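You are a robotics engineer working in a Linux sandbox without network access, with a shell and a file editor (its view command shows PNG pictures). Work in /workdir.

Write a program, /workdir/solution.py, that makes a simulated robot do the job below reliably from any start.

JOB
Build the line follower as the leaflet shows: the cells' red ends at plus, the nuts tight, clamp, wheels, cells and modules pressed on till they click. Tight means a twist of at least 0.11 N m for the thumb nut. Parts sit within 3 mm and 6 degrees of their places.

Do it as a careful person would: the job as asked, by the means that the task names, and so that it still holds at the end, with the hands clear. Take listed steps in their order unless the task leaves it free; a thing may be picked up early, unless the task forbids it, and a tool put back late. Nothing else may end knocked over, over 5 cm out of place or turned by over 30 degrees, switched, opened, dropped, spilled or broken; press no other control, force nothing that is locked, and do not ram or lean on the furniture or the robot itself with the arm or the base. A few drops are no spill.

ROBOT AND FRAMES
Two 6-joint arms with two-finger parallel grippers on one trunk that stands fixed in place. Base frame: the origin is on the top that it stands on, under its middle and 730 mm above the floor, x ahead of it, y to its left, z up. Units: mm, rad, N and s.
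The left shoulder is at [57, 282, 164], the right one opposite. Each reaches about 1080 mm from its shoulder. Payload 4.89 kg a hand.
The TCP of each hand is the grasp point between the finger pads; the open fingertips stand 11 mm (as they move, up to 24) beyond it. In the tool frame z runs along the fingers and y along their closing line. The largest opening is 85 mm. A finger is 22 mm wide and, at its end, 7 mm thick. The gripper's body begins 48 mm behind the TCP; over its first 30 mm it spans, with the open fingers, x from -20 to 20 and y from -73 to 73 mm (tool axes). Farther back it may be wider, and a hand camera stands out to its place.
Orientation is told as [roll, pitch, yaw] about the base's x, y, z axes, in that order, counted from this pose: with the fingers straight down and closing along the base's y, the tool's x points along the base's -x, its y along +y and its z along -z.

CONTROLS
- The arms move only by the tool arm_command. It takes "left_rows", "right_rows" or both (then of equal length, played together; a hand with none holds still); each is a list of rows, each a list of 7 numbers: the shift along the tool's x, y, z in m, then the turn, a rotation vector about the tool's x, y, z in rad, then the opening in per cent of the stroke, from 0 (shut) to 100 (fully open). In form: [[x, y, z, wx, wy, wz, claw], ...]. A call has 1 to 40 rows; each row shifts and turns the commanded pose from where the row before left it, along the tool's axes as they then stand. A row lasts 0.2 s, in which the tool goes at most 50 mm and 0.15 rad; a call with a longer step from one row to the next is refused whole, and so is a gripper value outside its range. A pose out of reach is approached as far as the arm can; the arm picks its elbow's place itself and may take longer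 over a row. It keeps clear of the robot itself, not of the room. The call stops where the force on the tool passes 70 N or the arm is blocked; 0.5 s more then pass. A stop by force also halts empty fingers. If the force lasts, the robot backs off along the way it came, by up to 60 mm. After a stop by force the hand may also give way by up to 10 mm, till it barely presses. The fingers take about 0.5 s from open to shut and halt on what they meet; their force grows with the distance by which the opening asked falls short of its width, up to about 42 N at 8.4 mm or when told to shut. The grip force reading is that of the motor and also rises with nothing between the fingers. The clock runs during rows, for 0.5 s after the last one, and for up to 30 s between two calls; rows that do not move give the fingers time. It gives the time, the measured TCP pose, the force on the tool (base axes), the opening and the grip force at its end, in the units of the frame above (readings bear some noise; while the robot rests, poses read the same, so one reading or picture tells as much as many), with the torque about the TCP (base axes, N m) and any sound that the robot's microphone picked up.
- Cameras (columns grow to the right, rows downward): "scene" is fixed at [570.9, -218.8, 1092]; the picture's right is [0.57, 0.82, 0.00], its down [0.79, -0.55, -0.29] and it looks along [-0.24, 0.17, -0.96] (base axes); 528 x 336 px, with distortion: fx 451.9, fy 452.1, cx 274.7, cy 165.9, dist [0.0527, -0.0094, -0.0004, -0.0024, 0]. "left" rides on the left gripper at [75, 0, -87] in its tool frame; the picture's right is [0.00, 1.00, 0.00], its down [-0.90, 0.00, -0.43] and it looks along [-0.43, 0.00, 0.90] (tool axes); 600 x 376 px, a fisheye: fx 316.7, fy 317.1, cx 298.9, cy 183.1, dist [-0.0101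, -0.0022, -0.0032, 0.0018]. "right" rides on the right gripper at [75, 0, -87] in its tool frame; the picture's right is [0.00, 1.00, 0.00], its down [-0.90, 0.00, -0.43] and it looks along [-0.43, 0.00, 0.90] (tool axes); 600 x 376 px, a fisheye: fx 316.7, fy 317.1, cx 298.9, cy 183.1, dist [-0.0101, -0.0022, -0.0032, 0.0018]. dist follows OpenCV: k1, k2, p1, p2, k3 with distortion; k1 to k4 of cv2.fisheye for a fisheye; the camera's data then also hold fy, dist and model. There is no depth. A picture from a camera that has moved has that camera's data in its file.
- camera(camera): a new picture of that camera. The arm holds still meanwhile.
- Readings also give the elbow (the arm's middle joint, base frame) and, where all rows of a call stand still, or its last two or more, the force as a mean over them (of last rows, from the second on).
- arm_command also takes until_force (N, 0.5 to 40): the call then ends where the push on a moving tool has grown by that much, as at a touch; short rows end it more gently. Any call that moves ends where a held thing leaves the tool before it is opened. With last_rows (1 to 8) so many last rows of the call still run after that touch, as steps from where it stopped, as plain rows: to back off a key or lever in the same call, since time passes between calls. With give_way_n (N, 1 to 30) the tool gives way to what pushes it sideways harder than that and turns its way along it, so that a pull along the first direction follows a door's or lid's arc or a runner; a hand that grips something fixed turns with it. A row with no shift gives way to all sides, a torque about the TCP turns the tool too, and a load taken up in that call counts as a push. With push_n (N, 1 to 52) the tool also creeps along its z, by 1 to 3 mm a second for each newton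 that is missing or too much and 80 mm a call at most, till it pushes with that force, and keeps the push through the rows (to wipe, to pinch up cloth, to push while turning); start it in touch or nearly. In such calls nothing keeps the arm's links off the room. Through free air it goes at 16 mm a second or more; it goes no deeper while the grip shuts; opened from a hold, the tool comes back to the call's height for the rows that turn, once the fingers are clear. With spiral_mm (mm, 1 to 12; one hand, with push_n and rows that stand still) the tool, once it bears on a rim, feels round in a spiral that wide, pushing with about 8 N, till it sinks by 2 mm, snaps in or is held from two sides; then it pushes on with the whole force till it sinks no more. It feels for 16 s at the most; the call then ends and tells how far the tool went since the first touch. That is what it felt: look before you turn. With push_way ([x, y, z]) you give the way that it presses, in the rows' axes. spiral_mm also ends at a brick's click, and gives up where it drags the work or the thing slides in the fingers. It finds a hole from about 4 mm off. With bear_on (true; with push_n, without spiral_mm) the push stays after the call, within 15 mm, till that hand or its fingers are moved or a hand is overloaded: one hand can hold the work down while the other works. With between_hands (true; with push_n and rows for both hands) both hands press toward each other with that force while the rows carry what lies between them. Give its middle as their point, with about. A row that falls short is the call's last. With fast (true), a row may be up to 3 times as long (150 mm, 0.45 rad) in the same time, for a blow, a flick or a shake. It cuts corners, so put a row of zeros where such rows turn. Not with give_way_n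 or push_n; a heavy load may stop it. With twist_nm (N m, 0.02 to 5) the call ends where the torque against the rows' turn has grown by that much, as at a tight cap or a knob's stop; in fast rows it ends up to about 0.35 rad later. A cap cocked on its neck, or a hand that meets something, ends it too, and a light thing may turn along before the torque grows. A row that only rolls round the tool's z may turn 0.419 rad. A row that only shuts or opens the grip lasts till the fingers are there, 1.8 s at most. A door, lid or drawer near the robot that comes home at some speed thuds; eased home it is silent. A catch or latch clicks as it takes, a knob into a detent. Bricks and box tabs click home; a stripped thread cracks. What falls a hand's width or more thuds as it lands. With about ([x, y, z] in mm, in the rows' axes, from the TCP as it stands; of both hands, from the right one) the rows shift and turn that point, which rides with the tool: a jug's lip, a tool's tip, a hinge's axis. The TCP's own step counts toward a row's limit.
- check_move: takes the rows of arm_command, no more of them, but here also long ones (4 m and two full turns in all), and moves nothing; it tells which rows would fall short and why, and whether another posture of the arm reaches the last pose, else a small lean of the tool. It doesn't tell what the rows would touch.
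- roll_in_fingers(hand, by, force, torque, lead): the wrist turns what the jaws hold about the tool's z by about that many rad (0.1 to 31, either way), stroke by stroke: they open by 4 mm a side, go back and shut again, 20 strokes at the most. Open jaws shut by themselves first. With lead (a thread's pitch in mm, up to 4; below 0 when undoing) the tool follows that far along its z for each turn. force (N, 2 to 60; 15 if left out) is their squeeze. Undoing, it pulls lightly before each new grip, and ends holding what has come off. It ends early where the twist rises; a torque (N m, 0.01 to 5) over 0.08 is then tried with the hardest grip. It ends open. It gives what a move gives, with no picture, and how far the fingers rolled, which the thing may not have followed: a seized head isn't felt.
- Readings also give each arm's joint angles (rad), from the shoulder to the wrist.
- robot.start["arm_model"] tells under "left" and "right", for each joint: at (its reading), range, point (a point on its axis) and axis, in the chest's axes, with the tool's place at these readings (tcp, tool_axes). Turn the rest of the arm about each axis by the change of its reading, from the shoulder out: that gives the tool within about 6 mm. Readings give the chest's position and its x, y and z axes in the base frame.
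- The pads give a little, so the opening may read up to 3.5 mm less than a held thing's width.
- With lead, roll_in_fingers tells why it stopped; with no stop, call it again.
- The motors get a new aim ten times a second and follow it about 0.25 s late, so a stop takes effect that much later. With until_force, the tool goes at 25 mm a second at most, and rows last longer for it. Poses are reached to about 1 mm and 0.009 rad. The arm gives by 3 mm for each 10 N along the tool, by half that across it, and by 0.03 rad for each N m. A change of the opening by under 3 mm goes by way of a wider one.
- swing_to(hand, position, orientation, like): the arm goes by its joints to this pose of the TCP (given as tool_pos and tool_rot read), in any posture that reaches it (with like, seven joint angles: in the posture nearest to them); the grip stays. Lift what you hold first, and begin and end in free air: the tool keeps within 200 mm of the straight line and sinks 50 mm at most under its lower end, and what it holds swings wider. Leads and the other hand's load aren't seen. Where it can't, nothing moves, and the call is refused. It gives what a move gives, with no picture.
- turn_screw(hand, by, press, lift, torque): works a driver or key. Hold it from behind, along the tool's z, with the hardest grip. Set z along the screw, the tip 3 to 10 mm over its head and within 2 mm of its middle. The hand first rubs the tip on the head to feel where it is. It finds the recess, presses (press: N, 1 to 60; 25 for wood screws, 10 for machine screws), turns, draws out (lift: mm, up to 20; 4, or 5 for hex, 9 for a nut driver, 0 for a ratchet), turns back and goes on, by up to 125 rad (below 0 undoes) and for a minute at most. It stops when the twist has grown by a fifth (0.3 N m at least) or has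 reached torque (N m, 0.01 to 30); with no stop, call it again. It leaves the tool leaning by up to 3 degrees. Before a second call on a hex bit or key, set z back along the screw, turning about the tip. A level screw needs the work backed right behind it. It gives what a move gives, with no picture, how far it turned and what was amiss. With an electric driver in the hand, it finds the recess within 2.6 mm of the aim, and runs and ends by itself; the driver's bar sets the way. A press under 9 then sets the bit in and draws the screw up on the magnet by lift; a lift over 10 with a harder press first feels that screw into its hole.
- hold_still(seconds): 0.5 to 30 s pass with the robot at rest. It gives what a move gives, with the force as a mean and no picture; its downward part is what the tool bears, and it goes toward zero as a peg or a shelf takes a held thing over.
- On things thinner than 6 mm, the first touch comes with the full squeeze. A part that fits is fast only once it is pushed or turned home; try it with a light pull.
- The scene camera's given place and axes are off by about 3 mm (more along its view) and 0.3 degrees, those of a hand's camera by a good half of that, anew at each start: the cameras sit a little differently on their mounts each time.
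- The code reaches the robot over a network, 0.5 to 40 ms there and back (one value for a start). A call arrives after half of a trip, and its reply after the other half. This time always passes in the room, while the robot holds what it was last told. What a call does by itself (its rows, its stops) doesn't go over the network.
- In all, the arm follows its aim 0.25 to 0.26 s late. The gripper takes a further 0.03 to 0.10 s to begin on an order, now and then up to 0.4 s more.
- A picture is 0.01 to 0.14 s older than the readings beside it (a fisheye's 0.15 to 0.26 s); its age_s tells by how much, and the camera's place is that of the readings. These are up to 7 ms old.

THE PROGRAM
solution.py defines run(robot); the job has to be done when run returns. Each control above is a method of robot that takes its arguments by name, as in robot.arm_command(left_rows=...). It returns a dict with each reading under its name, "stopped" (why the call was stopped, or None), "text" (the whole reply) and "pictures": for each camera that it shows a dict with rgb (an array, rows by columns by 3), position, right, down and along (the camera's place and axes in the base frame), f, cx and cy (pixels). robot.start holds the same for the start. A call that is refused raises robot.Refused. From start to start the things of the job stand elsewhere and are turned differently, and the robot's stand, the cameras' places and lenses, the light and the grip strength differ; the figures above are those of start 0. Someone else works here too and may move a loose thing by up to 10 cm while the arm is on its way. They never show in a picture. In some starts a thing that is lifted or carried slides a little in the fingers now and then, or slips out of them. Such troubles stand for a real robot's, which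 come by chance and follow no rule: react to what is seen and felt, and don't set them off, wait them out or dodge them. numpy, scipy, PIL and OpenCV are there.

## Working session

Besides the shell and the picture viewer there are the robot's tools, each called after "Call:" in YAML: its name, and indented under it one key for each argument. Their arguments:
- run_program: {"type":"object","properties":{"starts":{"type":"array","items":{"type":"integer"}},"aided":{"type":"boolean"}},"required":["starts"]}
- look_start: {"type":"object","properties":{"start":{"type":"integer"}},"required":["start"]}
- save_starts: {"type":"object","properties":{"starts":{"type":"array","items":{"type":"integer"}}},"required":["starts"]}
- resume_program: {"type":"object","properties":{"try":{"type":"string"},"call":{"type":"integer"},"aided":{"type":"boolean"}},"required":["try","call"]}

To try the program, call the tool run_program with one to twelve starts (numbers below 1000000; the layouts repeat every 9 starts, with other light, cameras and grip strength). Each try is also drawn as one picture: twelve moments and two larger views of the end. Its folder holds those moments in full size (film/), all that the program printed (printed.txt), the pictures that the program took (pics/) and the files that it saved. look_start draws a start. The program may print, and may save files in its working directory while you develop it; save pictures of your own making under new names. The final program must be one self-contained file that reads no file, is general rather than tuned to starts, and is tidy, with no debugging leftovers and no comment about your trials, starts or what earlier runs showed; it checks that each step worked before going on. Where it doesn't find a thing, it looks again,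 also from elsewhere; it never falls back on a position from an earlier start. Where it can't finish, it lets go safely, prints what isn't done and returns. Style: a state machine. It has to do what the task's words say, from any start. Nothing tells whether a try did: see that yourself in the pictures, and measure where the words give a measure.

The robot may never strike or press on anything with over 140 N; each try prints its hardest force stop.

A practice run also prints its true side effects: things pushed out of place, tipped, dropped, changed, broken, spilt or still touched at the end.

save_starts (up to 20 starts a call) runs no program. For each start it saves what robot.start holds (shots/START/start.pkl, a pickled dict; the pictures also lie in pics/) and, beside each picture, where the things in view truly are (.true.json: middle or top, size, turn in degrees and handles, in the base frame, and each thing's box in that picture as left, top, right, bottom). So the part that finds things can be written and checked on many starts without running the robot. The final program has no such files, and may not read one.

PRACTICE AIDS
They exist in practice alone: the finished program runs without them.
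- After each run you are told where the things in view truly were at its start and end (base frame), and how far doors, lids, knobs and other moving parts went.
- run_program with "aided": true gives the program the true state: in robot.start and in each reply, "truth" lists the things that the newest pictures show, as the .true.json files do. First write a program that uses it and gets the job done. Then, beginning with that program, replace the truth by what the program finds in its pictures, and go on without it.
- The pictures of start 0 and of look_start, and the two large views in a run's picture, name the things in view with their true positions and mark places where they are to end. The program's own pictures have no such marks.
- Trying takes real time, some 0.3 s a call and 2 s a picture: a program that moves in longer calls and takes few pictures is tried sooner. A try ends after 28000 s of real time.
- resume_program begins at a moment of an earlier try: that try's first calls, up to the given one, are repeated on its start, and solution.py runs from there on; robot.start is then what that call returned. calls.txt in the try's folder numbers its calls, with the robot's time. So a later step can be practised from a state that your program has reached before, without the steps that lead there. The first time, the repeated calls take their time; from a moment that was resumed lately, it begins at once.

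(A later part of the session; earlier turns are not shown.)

View /workdir/v/a.png

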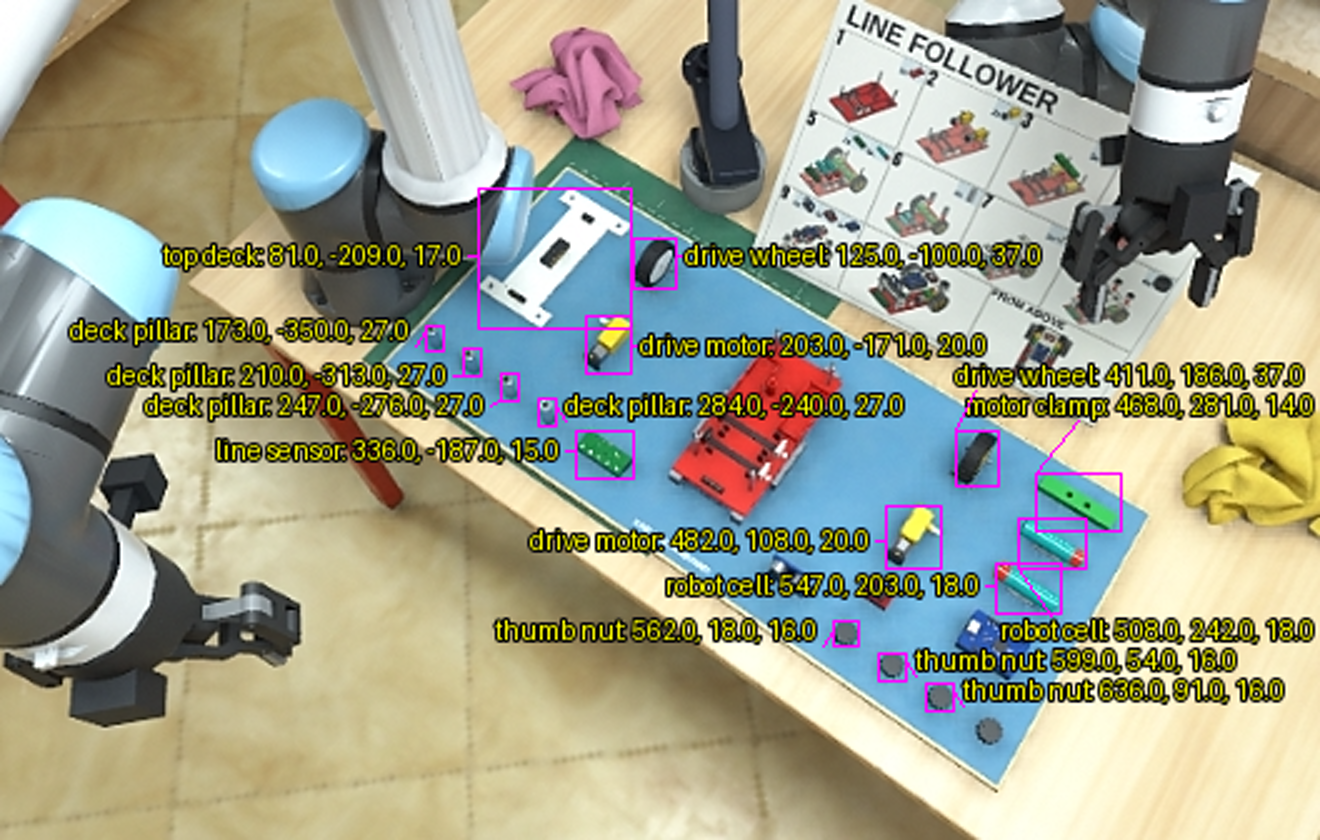

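View /workdir/v/all.png

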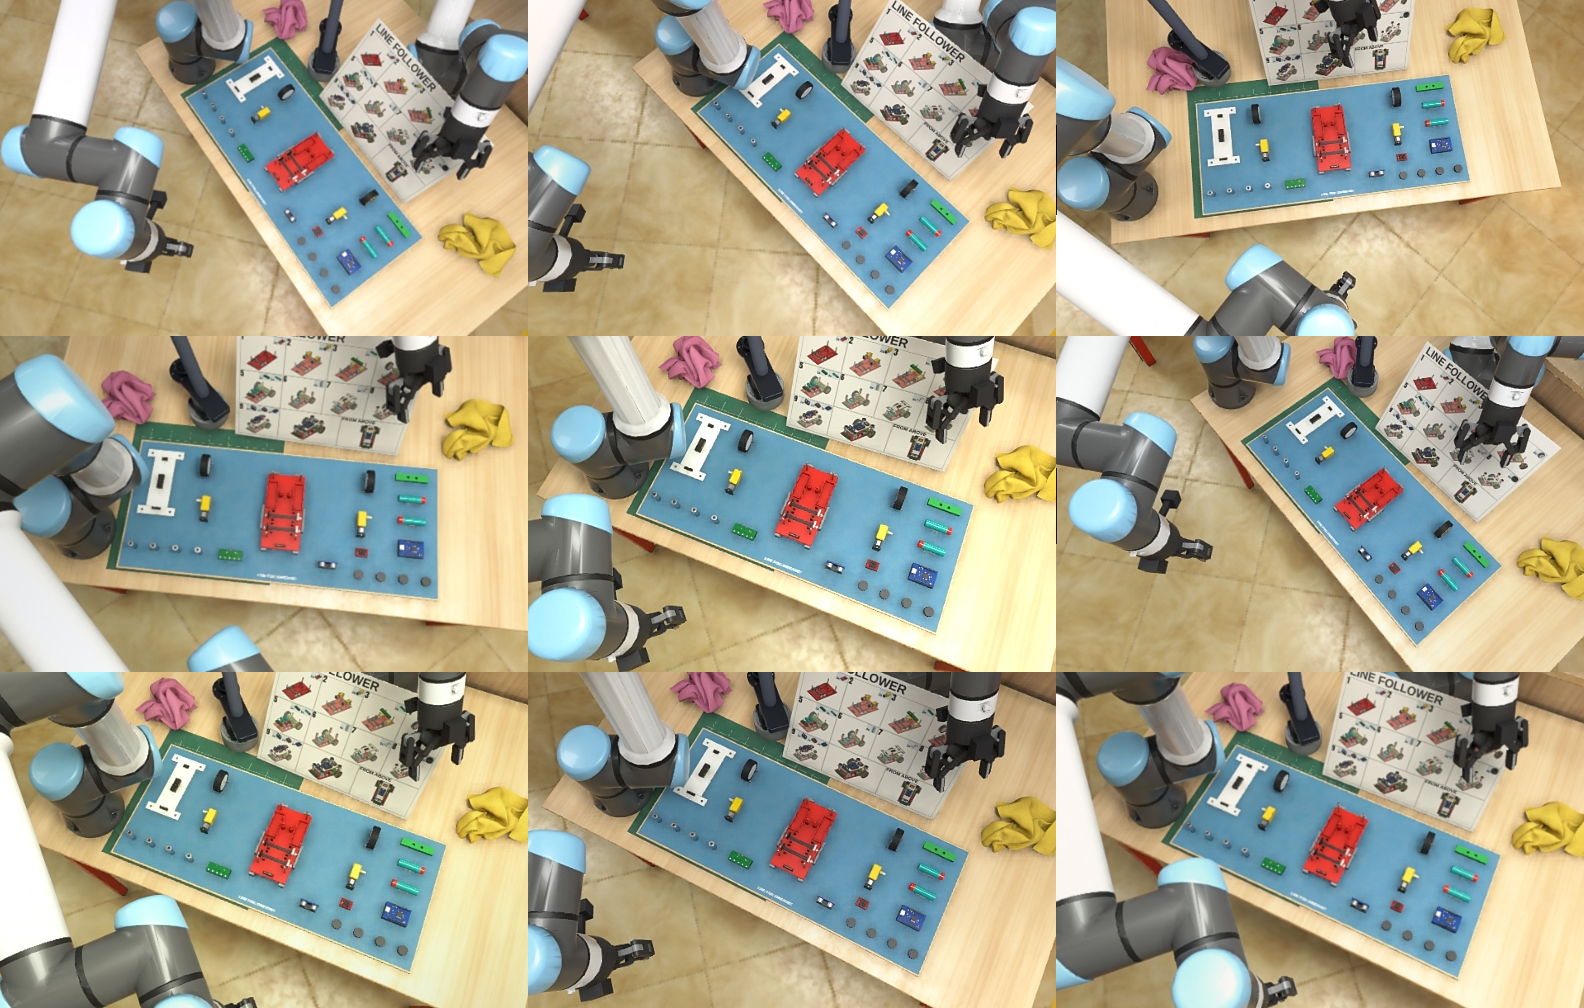

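```bash
cd /workdir; mkdir -p dev; cat > dev/cam.py <<'EOF'
import numpy as np, cv2, json
S2=2**.5
def uv2b(u,v,z=0): return np.array([(u-v)/S2,(u+v)/S2,z])
def b2uv(p): p=np.asarray(p,float); return np.stack([(p[...,0]+p[...,1])/S2,(p[...,1]-p[...,0])/S2,p[...,2]],-1)
class Cam:
    def __init__(s,d,rgb=None):
        s.pos=np.array(d['position'],float)
        R=np.array([d['right'],d['down'],d['along']],float)
        U,_,Vt=np.linalg.svd(R); s.R=U@Vt
        s.f=d['f']; s.fy=d.get('fy',s.f); s.cx=d['cx']; s.cy=d['cy']; s.dist=np.array(d['dist'],float); s.fish=d['model']=='fisheye'
        s.rgb=d.get('rgb') if rgb is None else rgb
    def project(s,P):
        P=np.asarray(P,float); q=(P-s.pos)@s.R.T
        x,y,z=q[...,0],q[...,1],q[...,2]
        if s.fish:
            r=np.hypot(x,y)+1e-12; t=np.arctan2(r,z); k=s.dist; t2=t*t
            td=t*(1+t2*(k[0]+t2*(k[1]+t2*(k[2]+t2*k[3]))))
            a,b=x/r*td,y/r*td
        else:
            x=x/z;y=y/z;k1,k2,p1,p2,k3=s.dist; r2=x*x+y*y; g=1+r2*(k1+r2*(k2+r2*k3))
            a=x*g+2*p1*x*y+p2*(r2+2*x*x); b=y*g+p1*(r2+2*y*y)+2*p2*x*y
        return np.stack([a*s.f+s.cx,b*s.fy+s.cy],-1)
    def ray(s,px):
        px=np.asarray(px,float); a=(px[...,0]-s.cx)/s.f; b=(px[...,1]-s.cy)/s.fy
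        if s.fish:
            td=np.hypot(a,b)+1e-12; t=td.copy(); k=s.dist
            for _ in range(8):
                t2=t*t; t=td/(1+t2*(k[0]+t2*(k[1]+t2*(k[2]+t2*k[3]))))
            d=np.stack([a/td*np.sin(t),b/td*np.sin(t),np.cos(t)],-1)
        else:
            x,y=a.copy(),b.copy();k1,k2,p1,p2,k3=s.dist
            for _ in range(10):
                r2=x*x+y*y; g=1+r2*(k1+r2*(k2+r2*k3))
                x,y=(a-2*p1*x*y-p2*(r2+2*x*x))/g,(b-p1*(r2+2*y*y)-2*p2*x*y)/g
            d=np.stack([x,y,np.ones_like(x)],-1); d/=np.linalg.norm(d,axis=-1,keepdims=True)
        return d@s.R
    def on_z(s,px,z):
        d=s.ray(px); return s.pos+d*((z-s.pos[2])/d[...,2:3])
def load(png):
    d=json.load(open(png[:-4]+'.json')); return Cam(d,cv2.imread(png)[:,:,::-1].copy())
def tri(cams,pxs):
    A=np.zeros((3,3));b=np.zeros(3)
    for c,p in zip(cams,pxs):
        d=c.ray(np.array(p,float)); M=np.eye(3)-np.outer(d,d); A+=M; b+=M@c.pos
    P=np.linalg.solve(A,b)
    return P,[float(np.linalg.norm(c.project(P)-p)) for c,p in zip(cams,pxs)]
EOF
python3 -c "
import sys; sys.path.insert(0,'dev')
from cam import *
np.set_printoptions(precision=1,suppress=True)
c=load('shots/0/pics/000_scene.png')
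for p in [(735,300),(1208,383),(467,283),(1332,430),(1303,815),(360,640),(665,215),(900,640),(785,622),(935,422),(828,405)]: print(p,b2uv(c.on_z(np.array(p)/3.,5)))
c4=load('shots/4/pics/000_scene.png'); c8=load('shots/8/pics/000_scene.png');c9=load('shots/9/pics/000_scene.png');c3=load('shots/3/pics/000_scene.png')
P,e=tri([c4,c8],[(861-528,338-336),(1451-1056,725-672)]); print(b2uv(P),e)
P,e=tri([c4,c9],[(861-528,338-336),(369,20)]); print(b2uv(P),e)
"
```

```text
(735, 300) [ 80.5 -64.5   5. ]
(1208, 383) [495.8 -69.1   5. ]
(467, 283) [-153.1  -91.     5. ]
(1332, 430) [602.7 -93.5   5. ]
(1303, 815) [ 602.2 -416.8    5. ]
(360, 640) [-157.1 -413.6    5. ]
(665, 215) [3.  5.5 5. ]
(900, 640) [ 271.7 -337.1    5. ]
(785, 622) [ 177. -339.    5.]
(935, 422) [ 270.7 -145.7    5. ]
(828, 405) [ 178.1 -146.7    5. ]
[ 73.4  81.6 253.5] [2.794918614905486, 2.4659819460668744]
[ 98.3  13.  320.6] [2.440716874143503, 2.3657737259204743]
```

```bash
cd /workdir; cat > dev/xlib.py <<'EOF'
import numpy as np, cv2, json, time
from scipy.spatial.transform import Rotation as Rot
np.set_printoptions(precision=2,suppress=True,linewidth=160)
S2=2**.5
R0=np.diag([-1.,1,-1])
MR=Rot.from_euler('z',45,degrees=True).as_matrix()
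def uv(u,v,z): return MR@np.array([u,v,z],float)
def b2uv(p): return MR.T@np.asarray(p,float)
def Rz(d): return Rot.from_euler('z',d,degrees=True).as_matrix()
def Rx(d): return Rot.from_euler('x',d,degrees=True).as_matrix()
def Ry(d): return Rot.from_euler('y',d,degrees=True).as_matrix()
def ori(xdir,pitch=0,roll=0):
    """tool down, tool x along mat heading xdir (deg); pitch>0 tips z toward -x."""
    return MR@Rz(xdir+180)@R0@Ry(-pitch)@Rx(roll)
CAMP=np.array([75.,0,-87])
class X:
    def __init__(s,robot):
        s.r=robot; s.last=robot.start; s.claw={'left':100.,'right':100.}; s.n=0
    def pose(s,h):
        return np.array(s.last[h+'_tool_pos'],float), Rot.from_euler('xyz',s.last[h+'_tool_rot']).as_matrix()@R0
    def upd(s,r):
        if 'left_tool_pos' in r: s.last=r
        return r
    def rows(s,h,p,R,step=45,astep=0.14,claw=None,frm=None):
        p0,Ra=frm or s.pose(h); rv=Rot.from_matrix(Ra.T@R).as_rotvec()
        n=int(max(1,np.ceil(np.linalg.norm(p-p0)/step),np.ceil(np.linalg.norm(rv)/astep)))
        out=[]; c=s.claw[h] if claw is None else claw
        for i in range(n):
            Ri=Ra@Rot.from_rotvec(rv*i/n).as_matrix()
            out.append([*(Ri.T@(p-p0)/n/1000).tolist(),*(rv/n).tolist(),float(c)])
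        return out
    def cmd(s,h,rows,**kw):
        s.claw[h]=rows[-1][6]
        return s.upd(s.r.arm_command(**{h+'_rows':rows},**kw))
    def go(s,h,p,R=None,claw=None,step=45,say=False,**kw):
        if R is None: R=s.pose(h)[1]
        rows=s.rows(h,np.asarray(p,float),R,step=step,claw=claw)
        for i in range(0,len(rows),40): r=s.cmd(h,rows[i:i+40],**kw)
        q,Q=s.pose(h)
        print(h,'go',b2uv(p),'err',b2uv(q-p),'%.4f'%np.linalg.norm(Rot.from_matrix(Q.T@R).as_rotvec()),'F',b2uv(r[h+'_force']),'w',r[h+'_gripper_width'],r['stopped'],'J',r[h+'_joint angles'],'t',r['t'])
        if say: print(r['text'])
        return r
    def camat(s,h,c,R,**kw):
        return s.go(h,np.asarray(c)-R@CAMP,R,**kw)
    def look(s,h,tgt,dist,R,**kw):
        al=R@np.array([-.43,0,.903])
        s.camat(h,np.asarray(tgt)-al*dist,R,**kw)
        return s.pic(h)
    def pic(s,c):
        r=s.upd(s.r.camera(camera=c)); s.n+=1
        if 'truth' in r: s.truth=r['truth']
        return r
EOF
cat > solution.py <<'EOF'
import sys; sys.path.insert(0,'/workdir/dev')
from xlib import *
def run(robot):
    x=X(robot)
    print(robot.start.keys()); print(robot.start.get('truth'))
    h='right'
    R=ori(-90,0)
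    p,Q=x.pose(h)
    t0=time.time()
    x.go(h,uv(260,-500,280),ori(180-45+45,0),say=True)
    x.go(h,uv(260,-400,280),R)
    r=x.pic(h); print(r['text']); print(r.get('truth'))
    # left out of the way
    x.go('left',uv(600,-100,400),None)
    R=ori(-90,45)
    x.look(h,uv(290,-15,150),300,R)
    for z in (230,150,75):
      v=-65+z*0.36
      for u in (135,240,340,445):
        x.look(h,uv(u,v,z),150,R,claw=100)
    print(time.time()-t0)
EOF
```

```text
(no output)
```

Call:
run_program:
  starts: [0]
  aided: true

```text
start 0: the program ran to its end; ended at 25 s after 30 calls; force stops 0; side effects: none; picture: runs/003_start0/film.png
truly, at the start (base frame, mm): drive motor middle [203.0, -171.0, 20.0], turned 135.0 degrees; drive motor middle [482.0, 108.0, 20.0], turned 135.0 degrees; top deck middle [81.0, -209.0, 17.0], turned 45.0 degrees; deck pillar middle [173.0, -350.0, 27.0], turned 45.0 degrees; deck pillar middle [210.0, -313.0, 27.0], turned 45.0 degrees; deck pillar middle [247.0, -276.0, 27.0], turned 45.0 degrees; deck pillar middle [284.0, -240.0, 27.0], turned 45.0 degrees; motor clamp middle [468.0, 281.0, 14.0], turned 45.0 degrees; drive wheel middle [125.0, -100.0, 37.0], turned 135.0 degrees; drive wheel middle [411.0, 186.0, 37.0], turned 135.0 degrees; robot cell middle [508.0, 242.0, 18.0], turned 45.0 degrees; robot cell middle [547.0, 203.0, 18.0], turned -135.0 degrees; line sensor middle [336.0, -187.0, 15.0], turned 45.0 degrees; thumb nut middle [562.0, 18.0, 16.0], turned 45.0 degrees; thumb nut middle [599.0, 54.0, 16.0], turned 45.0 degrees; thumb nut middle [636.0, 91.0, 16.0], turned 45.0 degrees
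truly, at the end (base frame, mm): drive motor middle [203.0, -171.0, 20.0], turned 135.0 degrees; drive motor middle [482.0, 108.0, 20.0], turned 135.0 degrees; top deck middle [81.0, -209.0, 17.0], turned 45.0 degrees; deck pillar middle [173.0, -350.0, 27.0], turned 45.0 degrees; deck pillar middle [210.0, -313.0, 27.0], turned 45.0 degrees; deck pillar middle [247.0, -276.0, 27.0], turned 45.0 degrees; deck pillar middle [284.0, -240.0, 27.0], turned 45.0 degrees; motor clamp middle [468.0, 281.0, 14.0], turned 45.0 degrees; drive wheel middle [125.0, -100.0, 37.0], turned 135.0 degrees; drive wheel middle [411.0, 186.0, 37.0], turned 135.0 degrees; robot cell middle [508.0, 242.0, 18.0], turned 45.0 degrees; robot cell middle [547.0, 203.0, 18.0], turned -135.0 degrees; line sensor middle [336.0, -187.0, 15.0], turned 45.0 degrees; thumb nut middle [562.0, 18.0, 16.0], turned 45.0 degrees; thumb nut middle [599.0, 54.0, 16.0], turned 45.0 degrees; thumb nut middle [636.0, 91.0, 16.0], turned 45.0 degrees
], 'yaw': 45.0, 'tilt': 0, 'foot_top_z': [9.0, 23.0]}, {'name': 'thumb nut', 'centre': [599.0, 54.0, 16.0], 'size': [23.0, 23.0, 14.0], 'yaw': 45.0, 'tilt': 0, 'foot_top_z': [9.0, 23.0]}, {'name': 'thumb nut', 'centre': [636.0, 91.0, 16.0], 'size': [23.0, 23.0, 14.0], 'yaw': 45.0, 'tilt': 0, 'foot_top_z': [9.0, 23.0]}]
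left go [ 600. -100.  400.] err [ 0.76  0.72 -0.2 ] 0.0045 F [ 0.21 -0.64  0.7 ] w 85.4 None J [-0.222, -0.443, 0.0, 1.969, 2.011, 1.464, -0.197] t 6.3
right go [ 290.   -183.22  241.85] err [ 0.48 -0.06 -0.05] 0.0090 F [ 0.14 -0.   -0.3 ] w 85.2 None J [0.511, 0.162, 0.0, 1.782, 1.676, 0.829, -1.955] t 8.0
right go [135.    -9.03 271.68] err [0.76 0.69 1.72] 0.0069 F [-0.21 -0.78 -0.2 ] w 85.2 None J [0.848, -0.152, 0.0, 2.107, 2.025, 0.784, -1.473] t 9.9
right go [240.    -9.03 271.68] err [ 0.91 -0.79 -0.58] 0.0050 F [-0.07 -0.07  0.6 ] w 85.2 None J [0.833, 0.098, 0.0, 1.866, 2.005, 0.784, -1.508] t 11.1
right go [340.    -9.03 271.68] err [-1.01 -0.16 -0.38] 0.0050 F [ 0.49  0.21 -1.1 ] w 85.2 None J [0.827, 0.312, 0.0, 1.595, 1.946, 0.787, -1.51] t 12.2
right go [445.    -9.03 271.68] err [-0.51  1.12  1.22] 0.0031 F [-0.85 -0.14  1.6 ] w 85.2 None J [0.824, 0.55, 0.0, 1.241, 1.829, 0.787, -1.52] t 13.4
right go [135.   -37.83 191.68] err [ 0.62  1.49 -0.38] 0.0099 F [ 0.21 -0.21  0.3 ] w 85.2 None J [0.78, -0.077, 0.0, 2.264, 2.194, 0.784, -1.571] t 15.6
right go [240.   -37.83 191.68] err [-0.01  0.5  -1.18] 0.0132 F [ 0.57 -0.14 -0.7 ] w 85.2 None J [0.782, 0.168, 0.0, 1.995, 2.145, 0.791, -1.588] t 16.7
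right go [340.   -37.83 191.68] err [ 0.83 -2.19  1.22] 0.0080 F [ 0.07  0.35 -0.3 ] w 85.2 None J [0.775, 0.37, 0.0, 1.726, 2.093, 0.782, -1.578] t 17.9
right go [445.   -37.83 191.68] err [-1.08 -0.49  0.02] 0.0045 F [ 0.35 -0.21  0.3 ] w 85.2 None J [0.778, 0.592, 0.0, 1.381, 1.965, 0.782, -1.585] t 19.1
right go [135.   -64.83 116.68] err [-0.79  0.77 -1.08] 0.0046 F [-0.28 -0.57 -0.7 ] w 85.2 None J [0.709, 0.047, 0.0, 2.374, 2.349, 0.791, -1.674] t 21.4
right go [240.   -64.83 116.68] err [-0.22  0.98 -0.48] 0.0049 F [ 0.42 -0.14 -0.9 ] w 85.2 None J [0.726, 0.271, 0.0, 2.093, 2.299, 0.791, -1.656] t 22.5
right go [340.   -64.83 116.68] err [ 0.83 -1.35  0.82] 0.0054 F [ 0.28 -0.28 -0.5 ] w 85.2 None J [0.733, 0.459, 0.0, 1.803, 2.204, 0.789, -1.653] t 23.7
right go [445.   -64.83 116.68] err [-0.02 -1.28 -1.38] 0.0075 F [ 0.71 -0.    0.5 ] w 85.2 None J [0.738, 0.665, 0.0, 1.463, 2.077, 0.78, -1.637] t 24.9
39.38618063926697
```

```bash
cd /workdir; ls -R runs/003_start0; head -c 5000 runs/003_start0/printed.txt | cut -c1-900; cat runs/003_start0/calls.txt | cut -c1-200 | head
```

```text
runs/003_start0:
calls.txt
film
film.png
pics
printed.txt
solution.py

runs/003_start0/film:
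00_0s.png
01_0s.png
02_6s.png
03_6s.png
04_12s.png
05_12s.png
06_18s.png
07_18s.png
08_24s.png
09_24s.png
10_25s.png
11_25s.png

runs/003_start0/pics:
000_left.json
000_left.png
000_right.json
000_right.png
000_scene.json
000_scene.png
003_right.json
003_right.png
007_right.json
007_right.png
009_right.json
009_right.png
011_right.json
011_right.png
014_right.json
014_right.png
016_right.json
016_right.png
018_right.json
018_right.png
020_right.json
020_right.png
023_right.json
023_right.png
025_right.json
025_right.png
027_right.json
027_right.png
029_right.json
029_right.png
032_right.json
032_right.png
034_right.json
034_right.png
dict_keys(['stopped', 'text', 't', 'left_tool_pos', 'left_tool_rot', 'left_force', 'left_torque', 'left_gripper_width', 'left_grip_force', 'left_joint angles', 'left_elbow', 'right_tool_pos', 'right_tool_rot', 'right_force', 'right_torque', 'right_gripper_width', 'right_grip_force', 'right_joint angles', 'right_elbow', 'chest position', 'chest axes', 'truth', 'pictures', 'arm_model'])
[{'name': 'drive motor', 'centre': [203.0, -171.0, 20.0], 'size': [61.0, 22.0, 34.0], 'yaw': 135.0, 'tilt': 90, 'foot_top_z': [9.0, 31.0]}, {'name': 'drive motor', 'centre': [482.0, 108.0, 20.0], 'size': [61.0, 22.0, 34.0], 'yaw': 135.0, 'tilt': 90, 'foot_top_z': [9.0, 31.0]}, {'name': 'top deck', 'centre': [81.0, -209.0, 17.0], 'size': [90.0, 168.0, 15.0], 'yaw': 45.0, 'tilt': 0, 'foot_top_z': [9.0, 24.0]}, {'name': 'deck pillar', 'centre': [173.0, -350.0, 27.0], 'size': [14.0, 14.0, 36.0], 'yaw': 45.0, 'tilt': 0, 'foot_top_z': [9.0, 45.0]}, {'name': 'deck pillar', 'centre': [210.0, -313.0, 27.0], 'size': [14.0, 14.0, 36.0], 'yaw': 45.0, 'tilt': 0, 'foot_top_z': [9.0, 45.0]}, {'name': 'deck pillar', 'centre': [247.0, -276.0, 27.0], 'size': [14.0, 14.0, 36.0],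 'yaw': 45.0, 'tilt': 0, 'foot_top_z': [9.0, 45.0]}, {'name': 'deck pillar', 'centre': [284.0, -240.0, 27.0], 'size': [14.0, 14.0,
right go [ 260. -500.  280.] err [0.99 0.71 0.9 ] 0.0029 F [ 0.71 -0.14  0.1 ] w 85.2 None J [0.232, 0.086, 0.0, 1.651, 1.737, 1.569, -0.553] t 1.8
t: 1.8
left_tool_pos: [383.8, 282.1, 271.9]
left_tool_rot: [0.0, -0.499, 0.0]
left_force: [0.4, -0.1, 0.3]
left_torque: [-0.01, 0.04, -0.03]
left_gripper_width: 85.4
left_grip_force: 0.0
left_joint angles: [0.019, -0.674, 0.0, 2.396, 2.224, 1.58, 0.017]
left_elbow: [-207.9, 417.4, 494.5]
right_tool_pos: [537.6, -168.5, 280.9]
right_tool_rot: [0.002, -0.002, 0.785]
right_force: [0.6, 0.4, 0.1]
right_torque: [-0.01, 0.01, 0.01]
right_gripper_width: 85.2
right_grip_force: 0.0
right_joint angles: [0.232, 0.086, 0.0, 1.651, 1.737, 1.569, -0.553]
right_elbow: [93.0, -407.1, 586.9]
right joints allow a turn about the tool's z of: [3.491, -2.443]
chest position: [0.0, 0.2, 164.0]
chest axes: [[1.0, 0.0, 0.0], [0.0, 1.0, 0.0], [0.0, 0.0, 1.0]]
right go [ 260. -400.  280.] err [-1.98 -0.58 -1.2 ] 0.0036 F [-0.14  0.    0.8 ] w 85.2 None J [0.407, 0.03, 0.0, 1.716, 1.745, 1.574, -1.951] t 4.7
taken
[{'name': 'drive motor', 'centre': [203.0, -171.0, 20.0], 'size': [61.0, 22.0, 34.0], 'yaw': 135.0, 'tilt': 90, 'foot_top_z': [9.0, 31.0]}, {'name': 'drive motor', 'centre': [482.0, 108.0, 20.0], 'size': [61.0, 22.0, 34.0], 'yaw': 135.0, 'tilt': 90, 'foot_top_z': [9.0, 31.0]}, {'name': 'top deck', 'centre': [81.0, -209.0, 17.0], 'size': [90.0, 168.0, 15.0], 'yaw': 45.0, 'tilt': 0, 'foot_top_z': [9.0, 24.0]}, {'name': 'deck pillar', 'centre': [173.0, -350.0, 27.0], 'size': [14.0, 14.0, 36.0], 'yaw': 45.0, 'tilt': 0, 'foot_top_z': [9.0, 45.0]}, {'name': 'deck pillar', 'centre': [210.0, -313.0, 27.0], 'size': [14.0,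 14.0, 36.0], 'yaw': 45.0, 'tilt': 0, 'foot_top_z': [9.0, 45.0]}, {'name': 'deck pillar', 'centre': [247.0, -276.0, 27.0], 'size': [14.0, 14.0, 36.0], 'yaw': 45.0, 'tilt': 0, 'foot_top_z': [9.0, 45.0]}, {'name': 'deck pillar', 'centre': [284.0, -240.0, 27.0], 'size': [14.0, 14.0,
1 1.8 s arm_command
2 4.7 s arm_command
3 4.7 s camera
4 6.3 s arm_command
5 8.0 s arm_command
6 8.0 s camera
7 9.9 s arm_command
8 9.9 s camera
9 11.1 s arm_command
10 11.1 s camera
```

View /workdir/runs/003_start0/film.png

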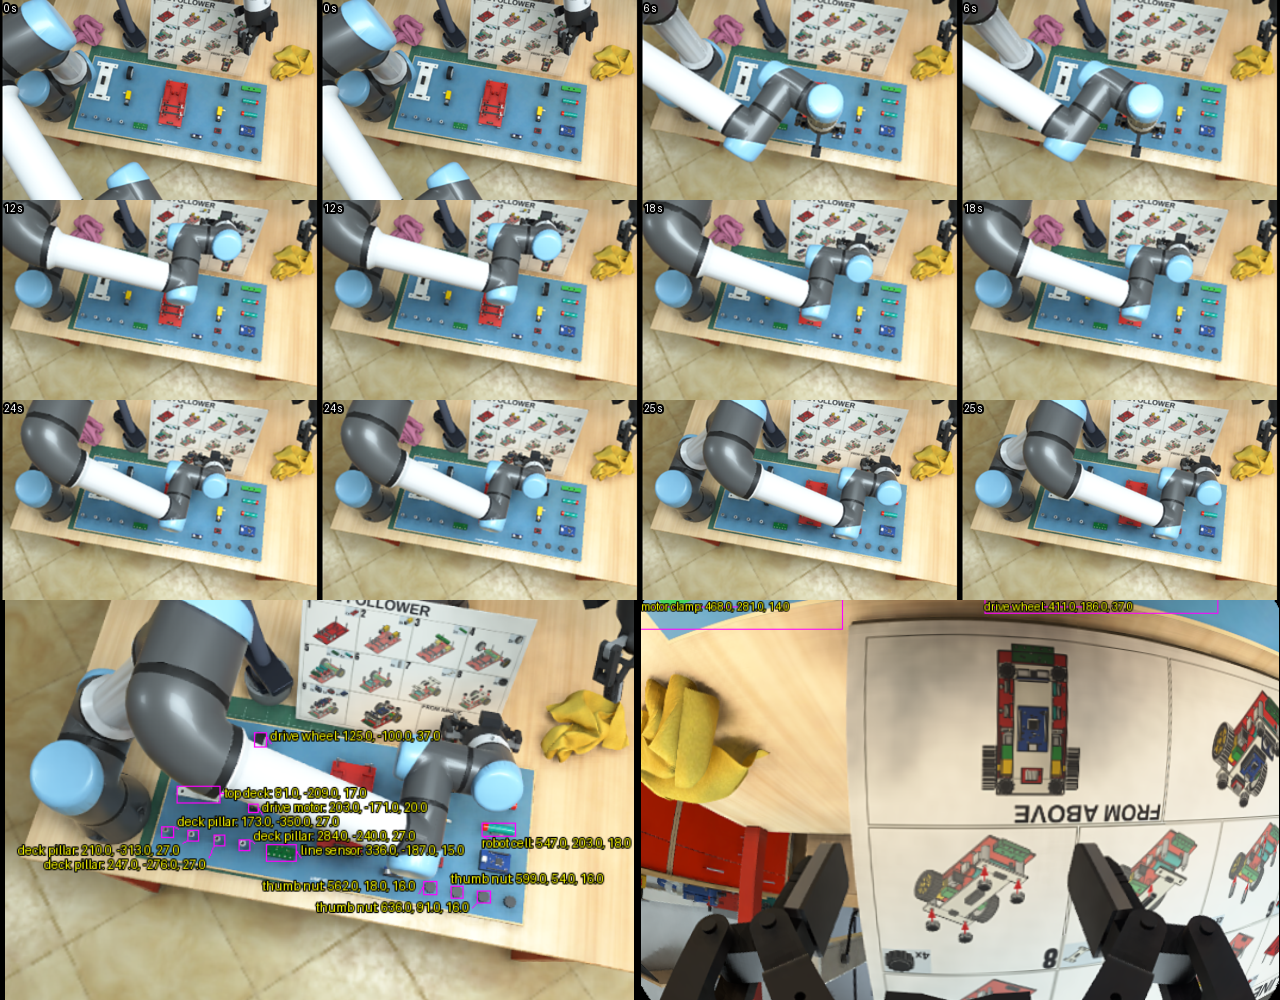

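```bash
cd /workdir; python3 -c "
import cv2, numpy as np
def g(n): 
    im=cv2.imread(f'runs/003_start0/pics/{n:03d}_right.png')[::-1,::-1]
    return cv2.resize(im[100:376,130:470],None,fx=2.3,fy=2.3,interpolation=cv2.INTER_CUBIC)
cv2.imwrite('v/a.png',np.vstack([np.hstack([g(9),g(11)]),np.hstack([g(14),g(16)])]))
cv2.imwrite('v/b.png',np.vstack([np.hstack([g(18),g(20)]),np.hstack([g(23),g(25)])]))
cv2.imwrite('v/c.png',np.vstack([np.hstack([g(27),g(29)]),np.hstack([g(32),g(34)])]))
"
```

```text
(no output)
```

View /workdir/v/a.png

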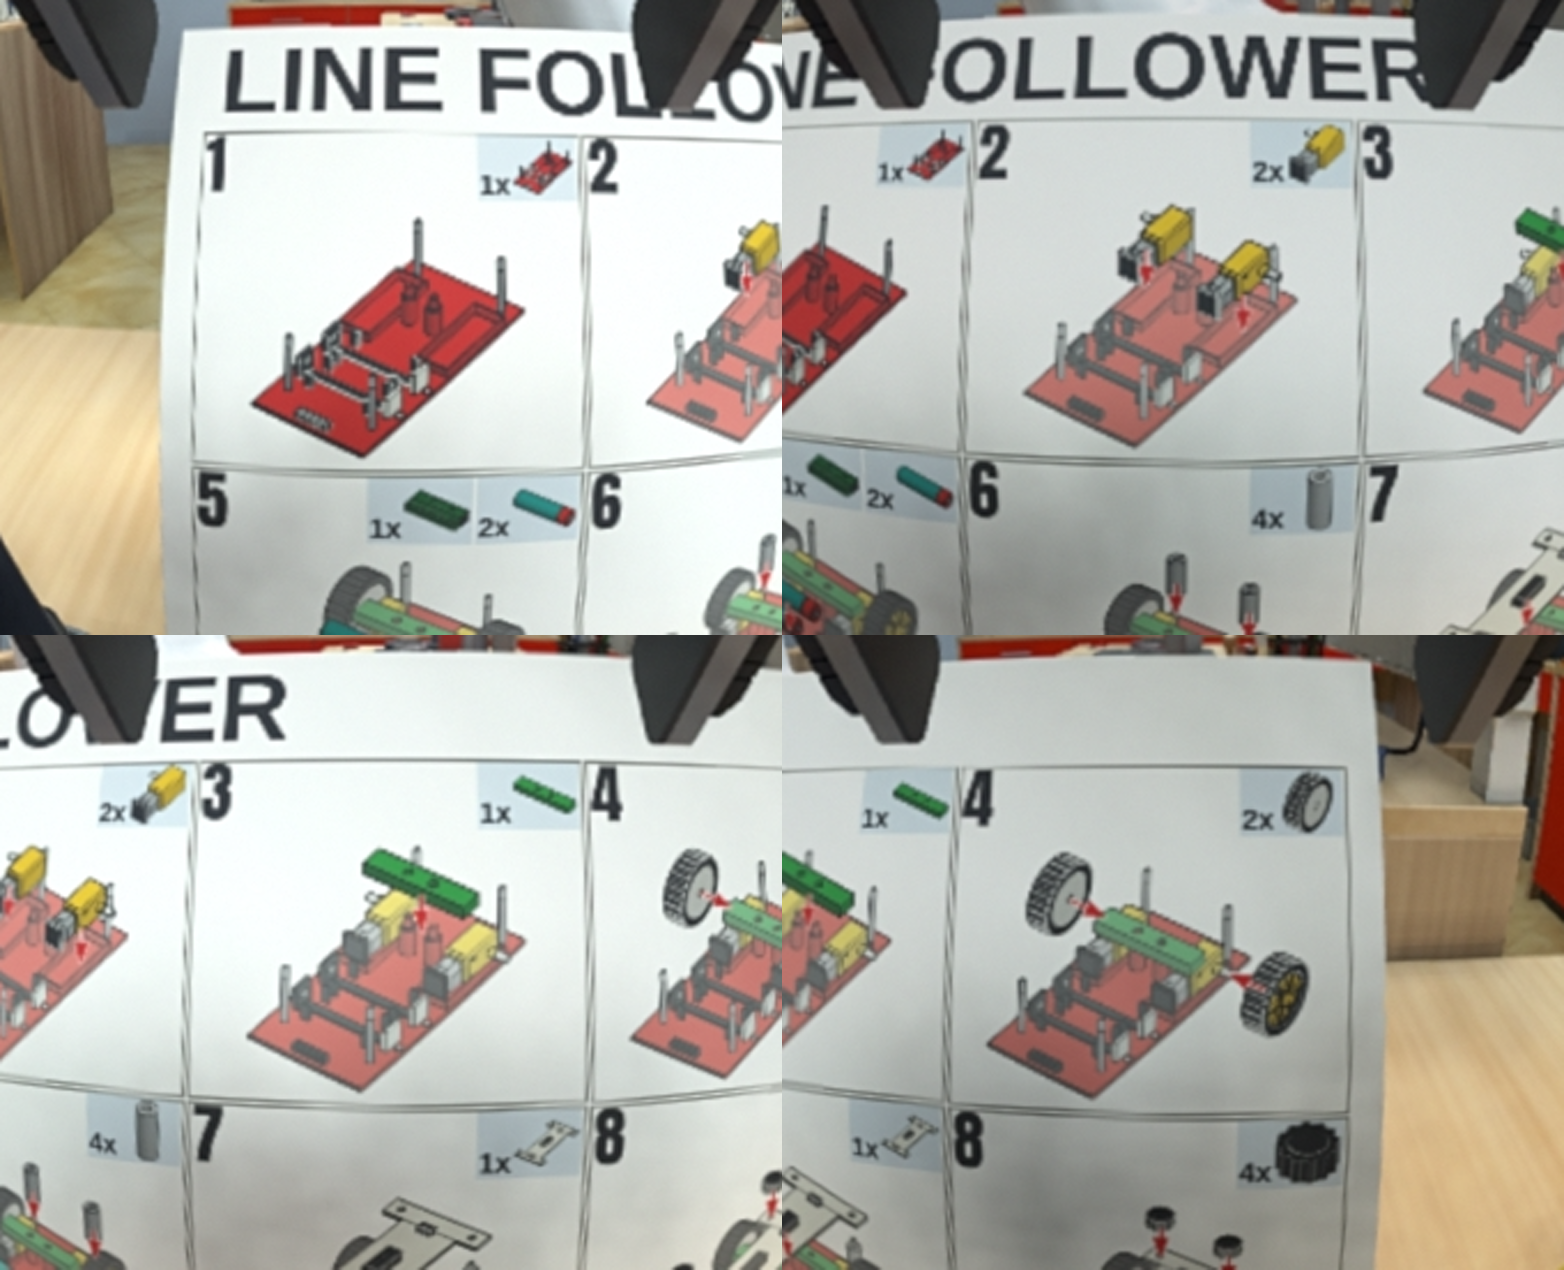

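View /workdir/v/b.png

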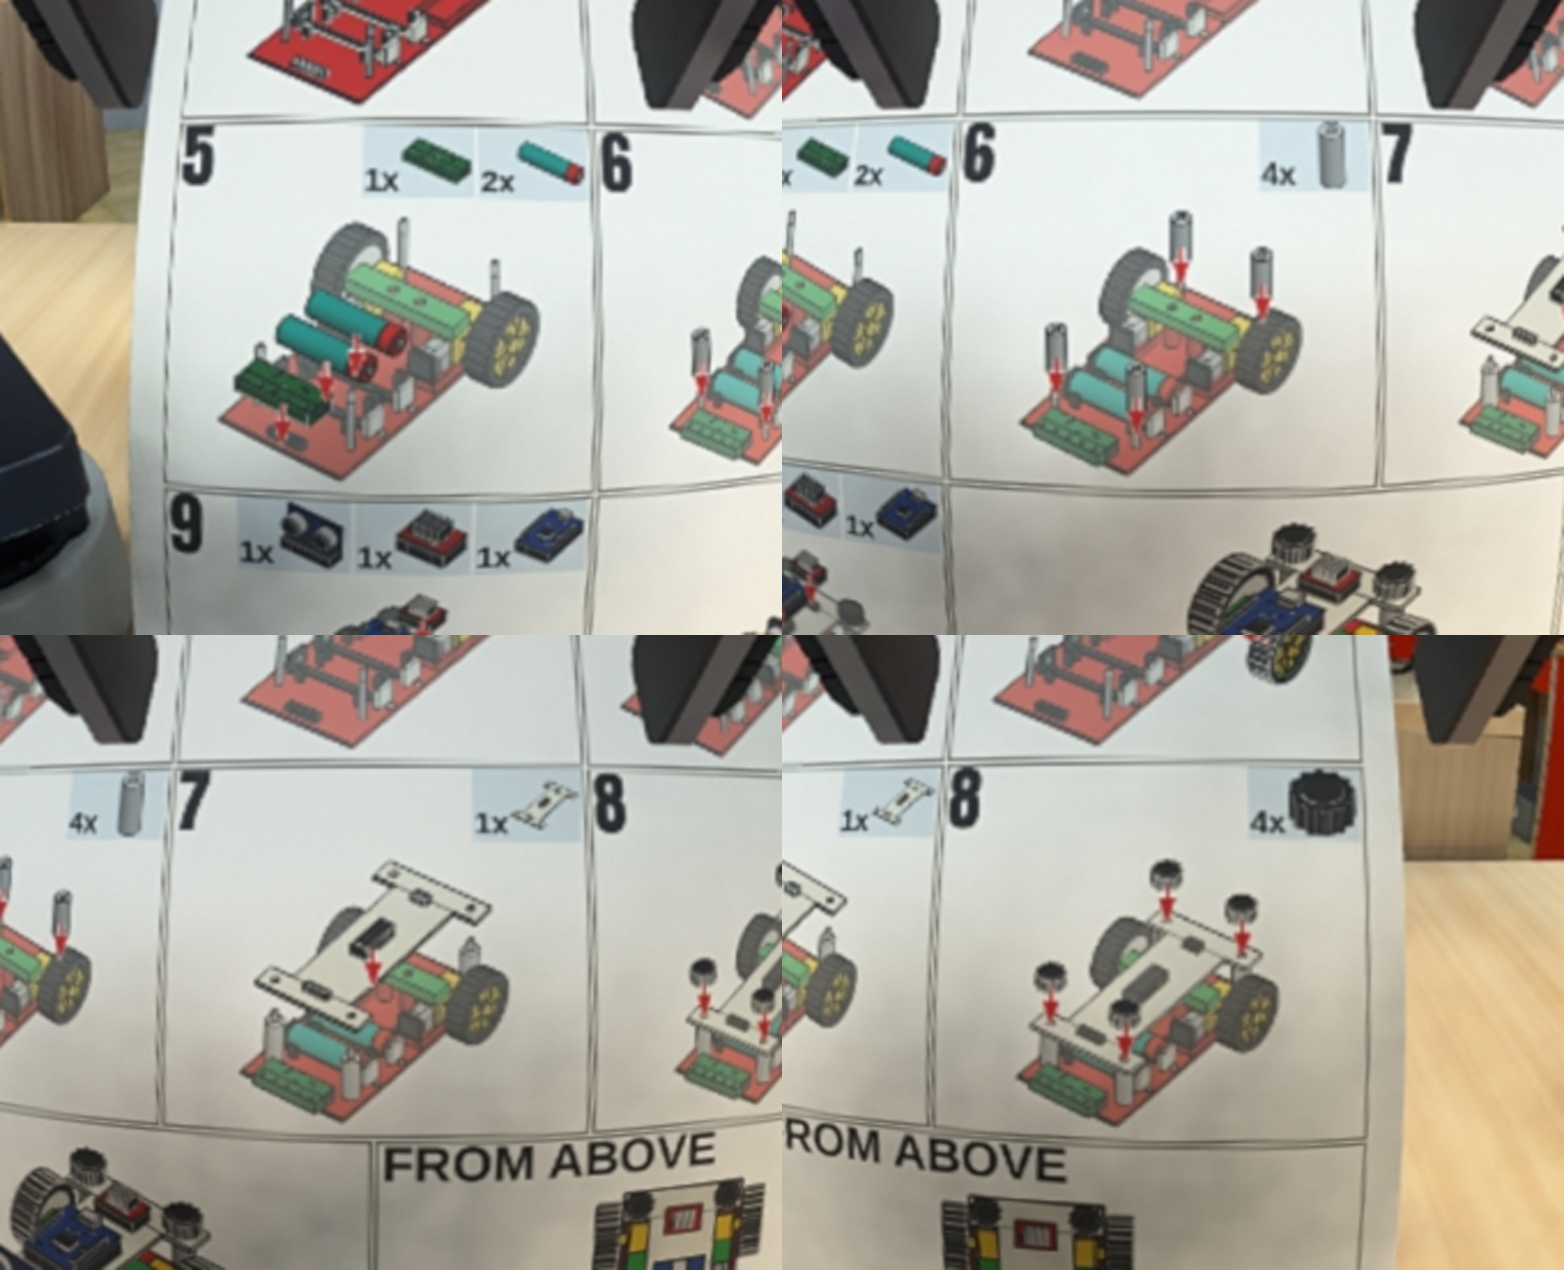

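View /workdir/v/c.png

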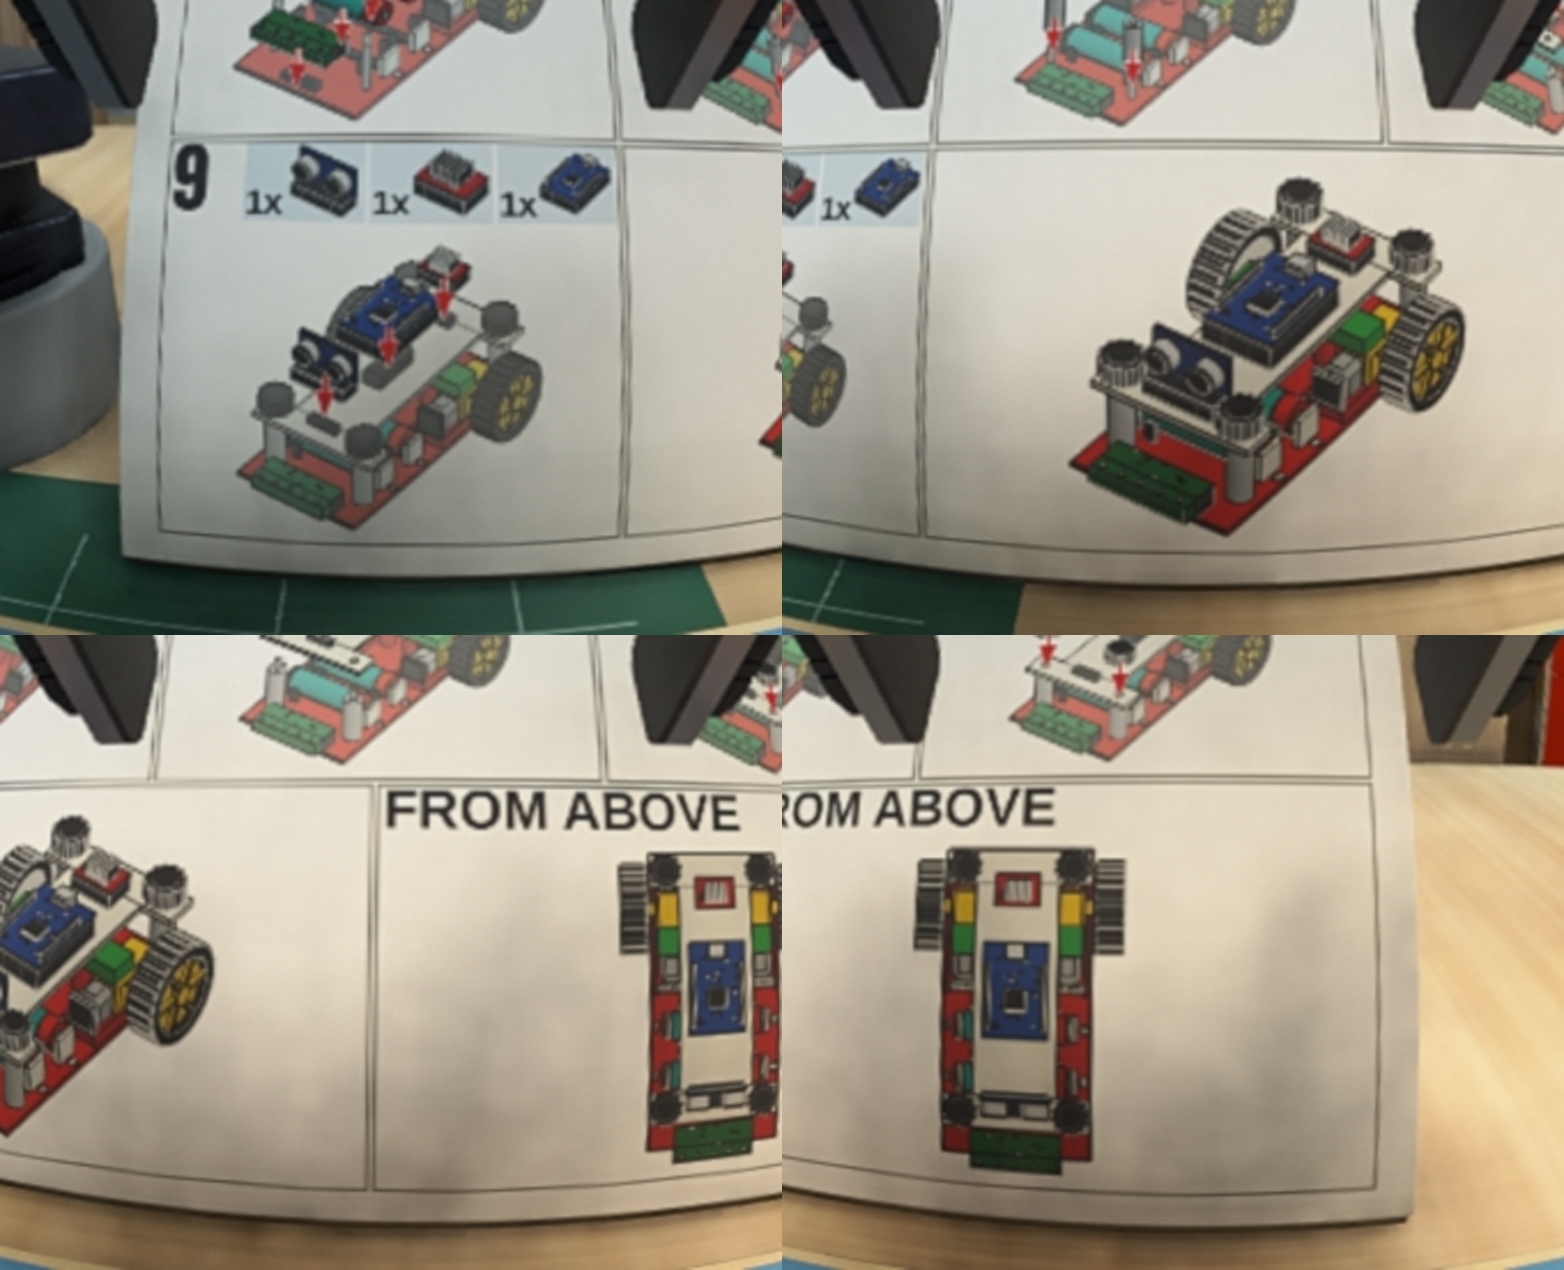

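```bash
cd /workdir; cat > solution.py <<'EOF'
import sys; sys.path.insert(0,'/workdir/dev')
from xlib import *
def run(robot):
    x=X(robot)
    h='right'
    x.go(h,uv(260,-500,280),ori(180,0))
    x.go('left',uv(650,-100,400),None)
    log=[]
    def L(name,t,d,xd,pitch):
        r=x.look(h,uv(*t),d,ori(xd,pitch)); print('   PIC',name,x.n)
    for xd in (180,-90,90):
        x.go(h,uv(220,-260,200),ori(xd if xd!=90 else 180,0))
        if xd==90:
            x.go(h,uv(220,-260,200),ori(90,0))
        for v in (-190,-245,-300):
            L('ch',(220,v,30),170,xd,0)
        L('ch',(220,-245,30),190,xd,-25)
        if xd!=90:
          for v in (-190,-300):
            L('ch',(220,v,30),170,xd,25)
    x.go(h,uv(220,-260,200),ori(180,0))
    for name,t in [('sensor',(105,-370,15)),('pillar',(31,-370,27)),('motorR',(23,-264,20)),('wheelR',(18,-159,37)),('us',(335,-370,20)),('drv',(410,-330,15)),('nut',(410,-385,16)),('motorL',(417,-264,20)),('wheelL',(422,-159,37)),('ctl',(530,-310,15)),('cell',(530,-215,18)),('clamp',(530,-132,14))]:
        L(name,t,170 if 'wheel' in name else 150,180 if t[0]>100 else 200,0)
    x.go(h,uv(400,-260,200),ori(-90,0))
    for name,t in [('clamp',(530,-132,14)),('cell',(530,-215,18)),('ctl',(530,-310,15)),('wheelL',(422,-159,37)),('motorL',(417,-264,20)),('nut',(410,-385,16)),('drv',(410,-330,15)),('us',(335,-370,20)),('sensor',(105,-370,15)),('pillar',(31,-370,27)),('motorR',(23,-264,20)),('wheelR',(18,-159,37)),('deck',(-60,-205,17))]:
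        L(name,t,170,-90,25)
EOF
```

```text
(no output)
```

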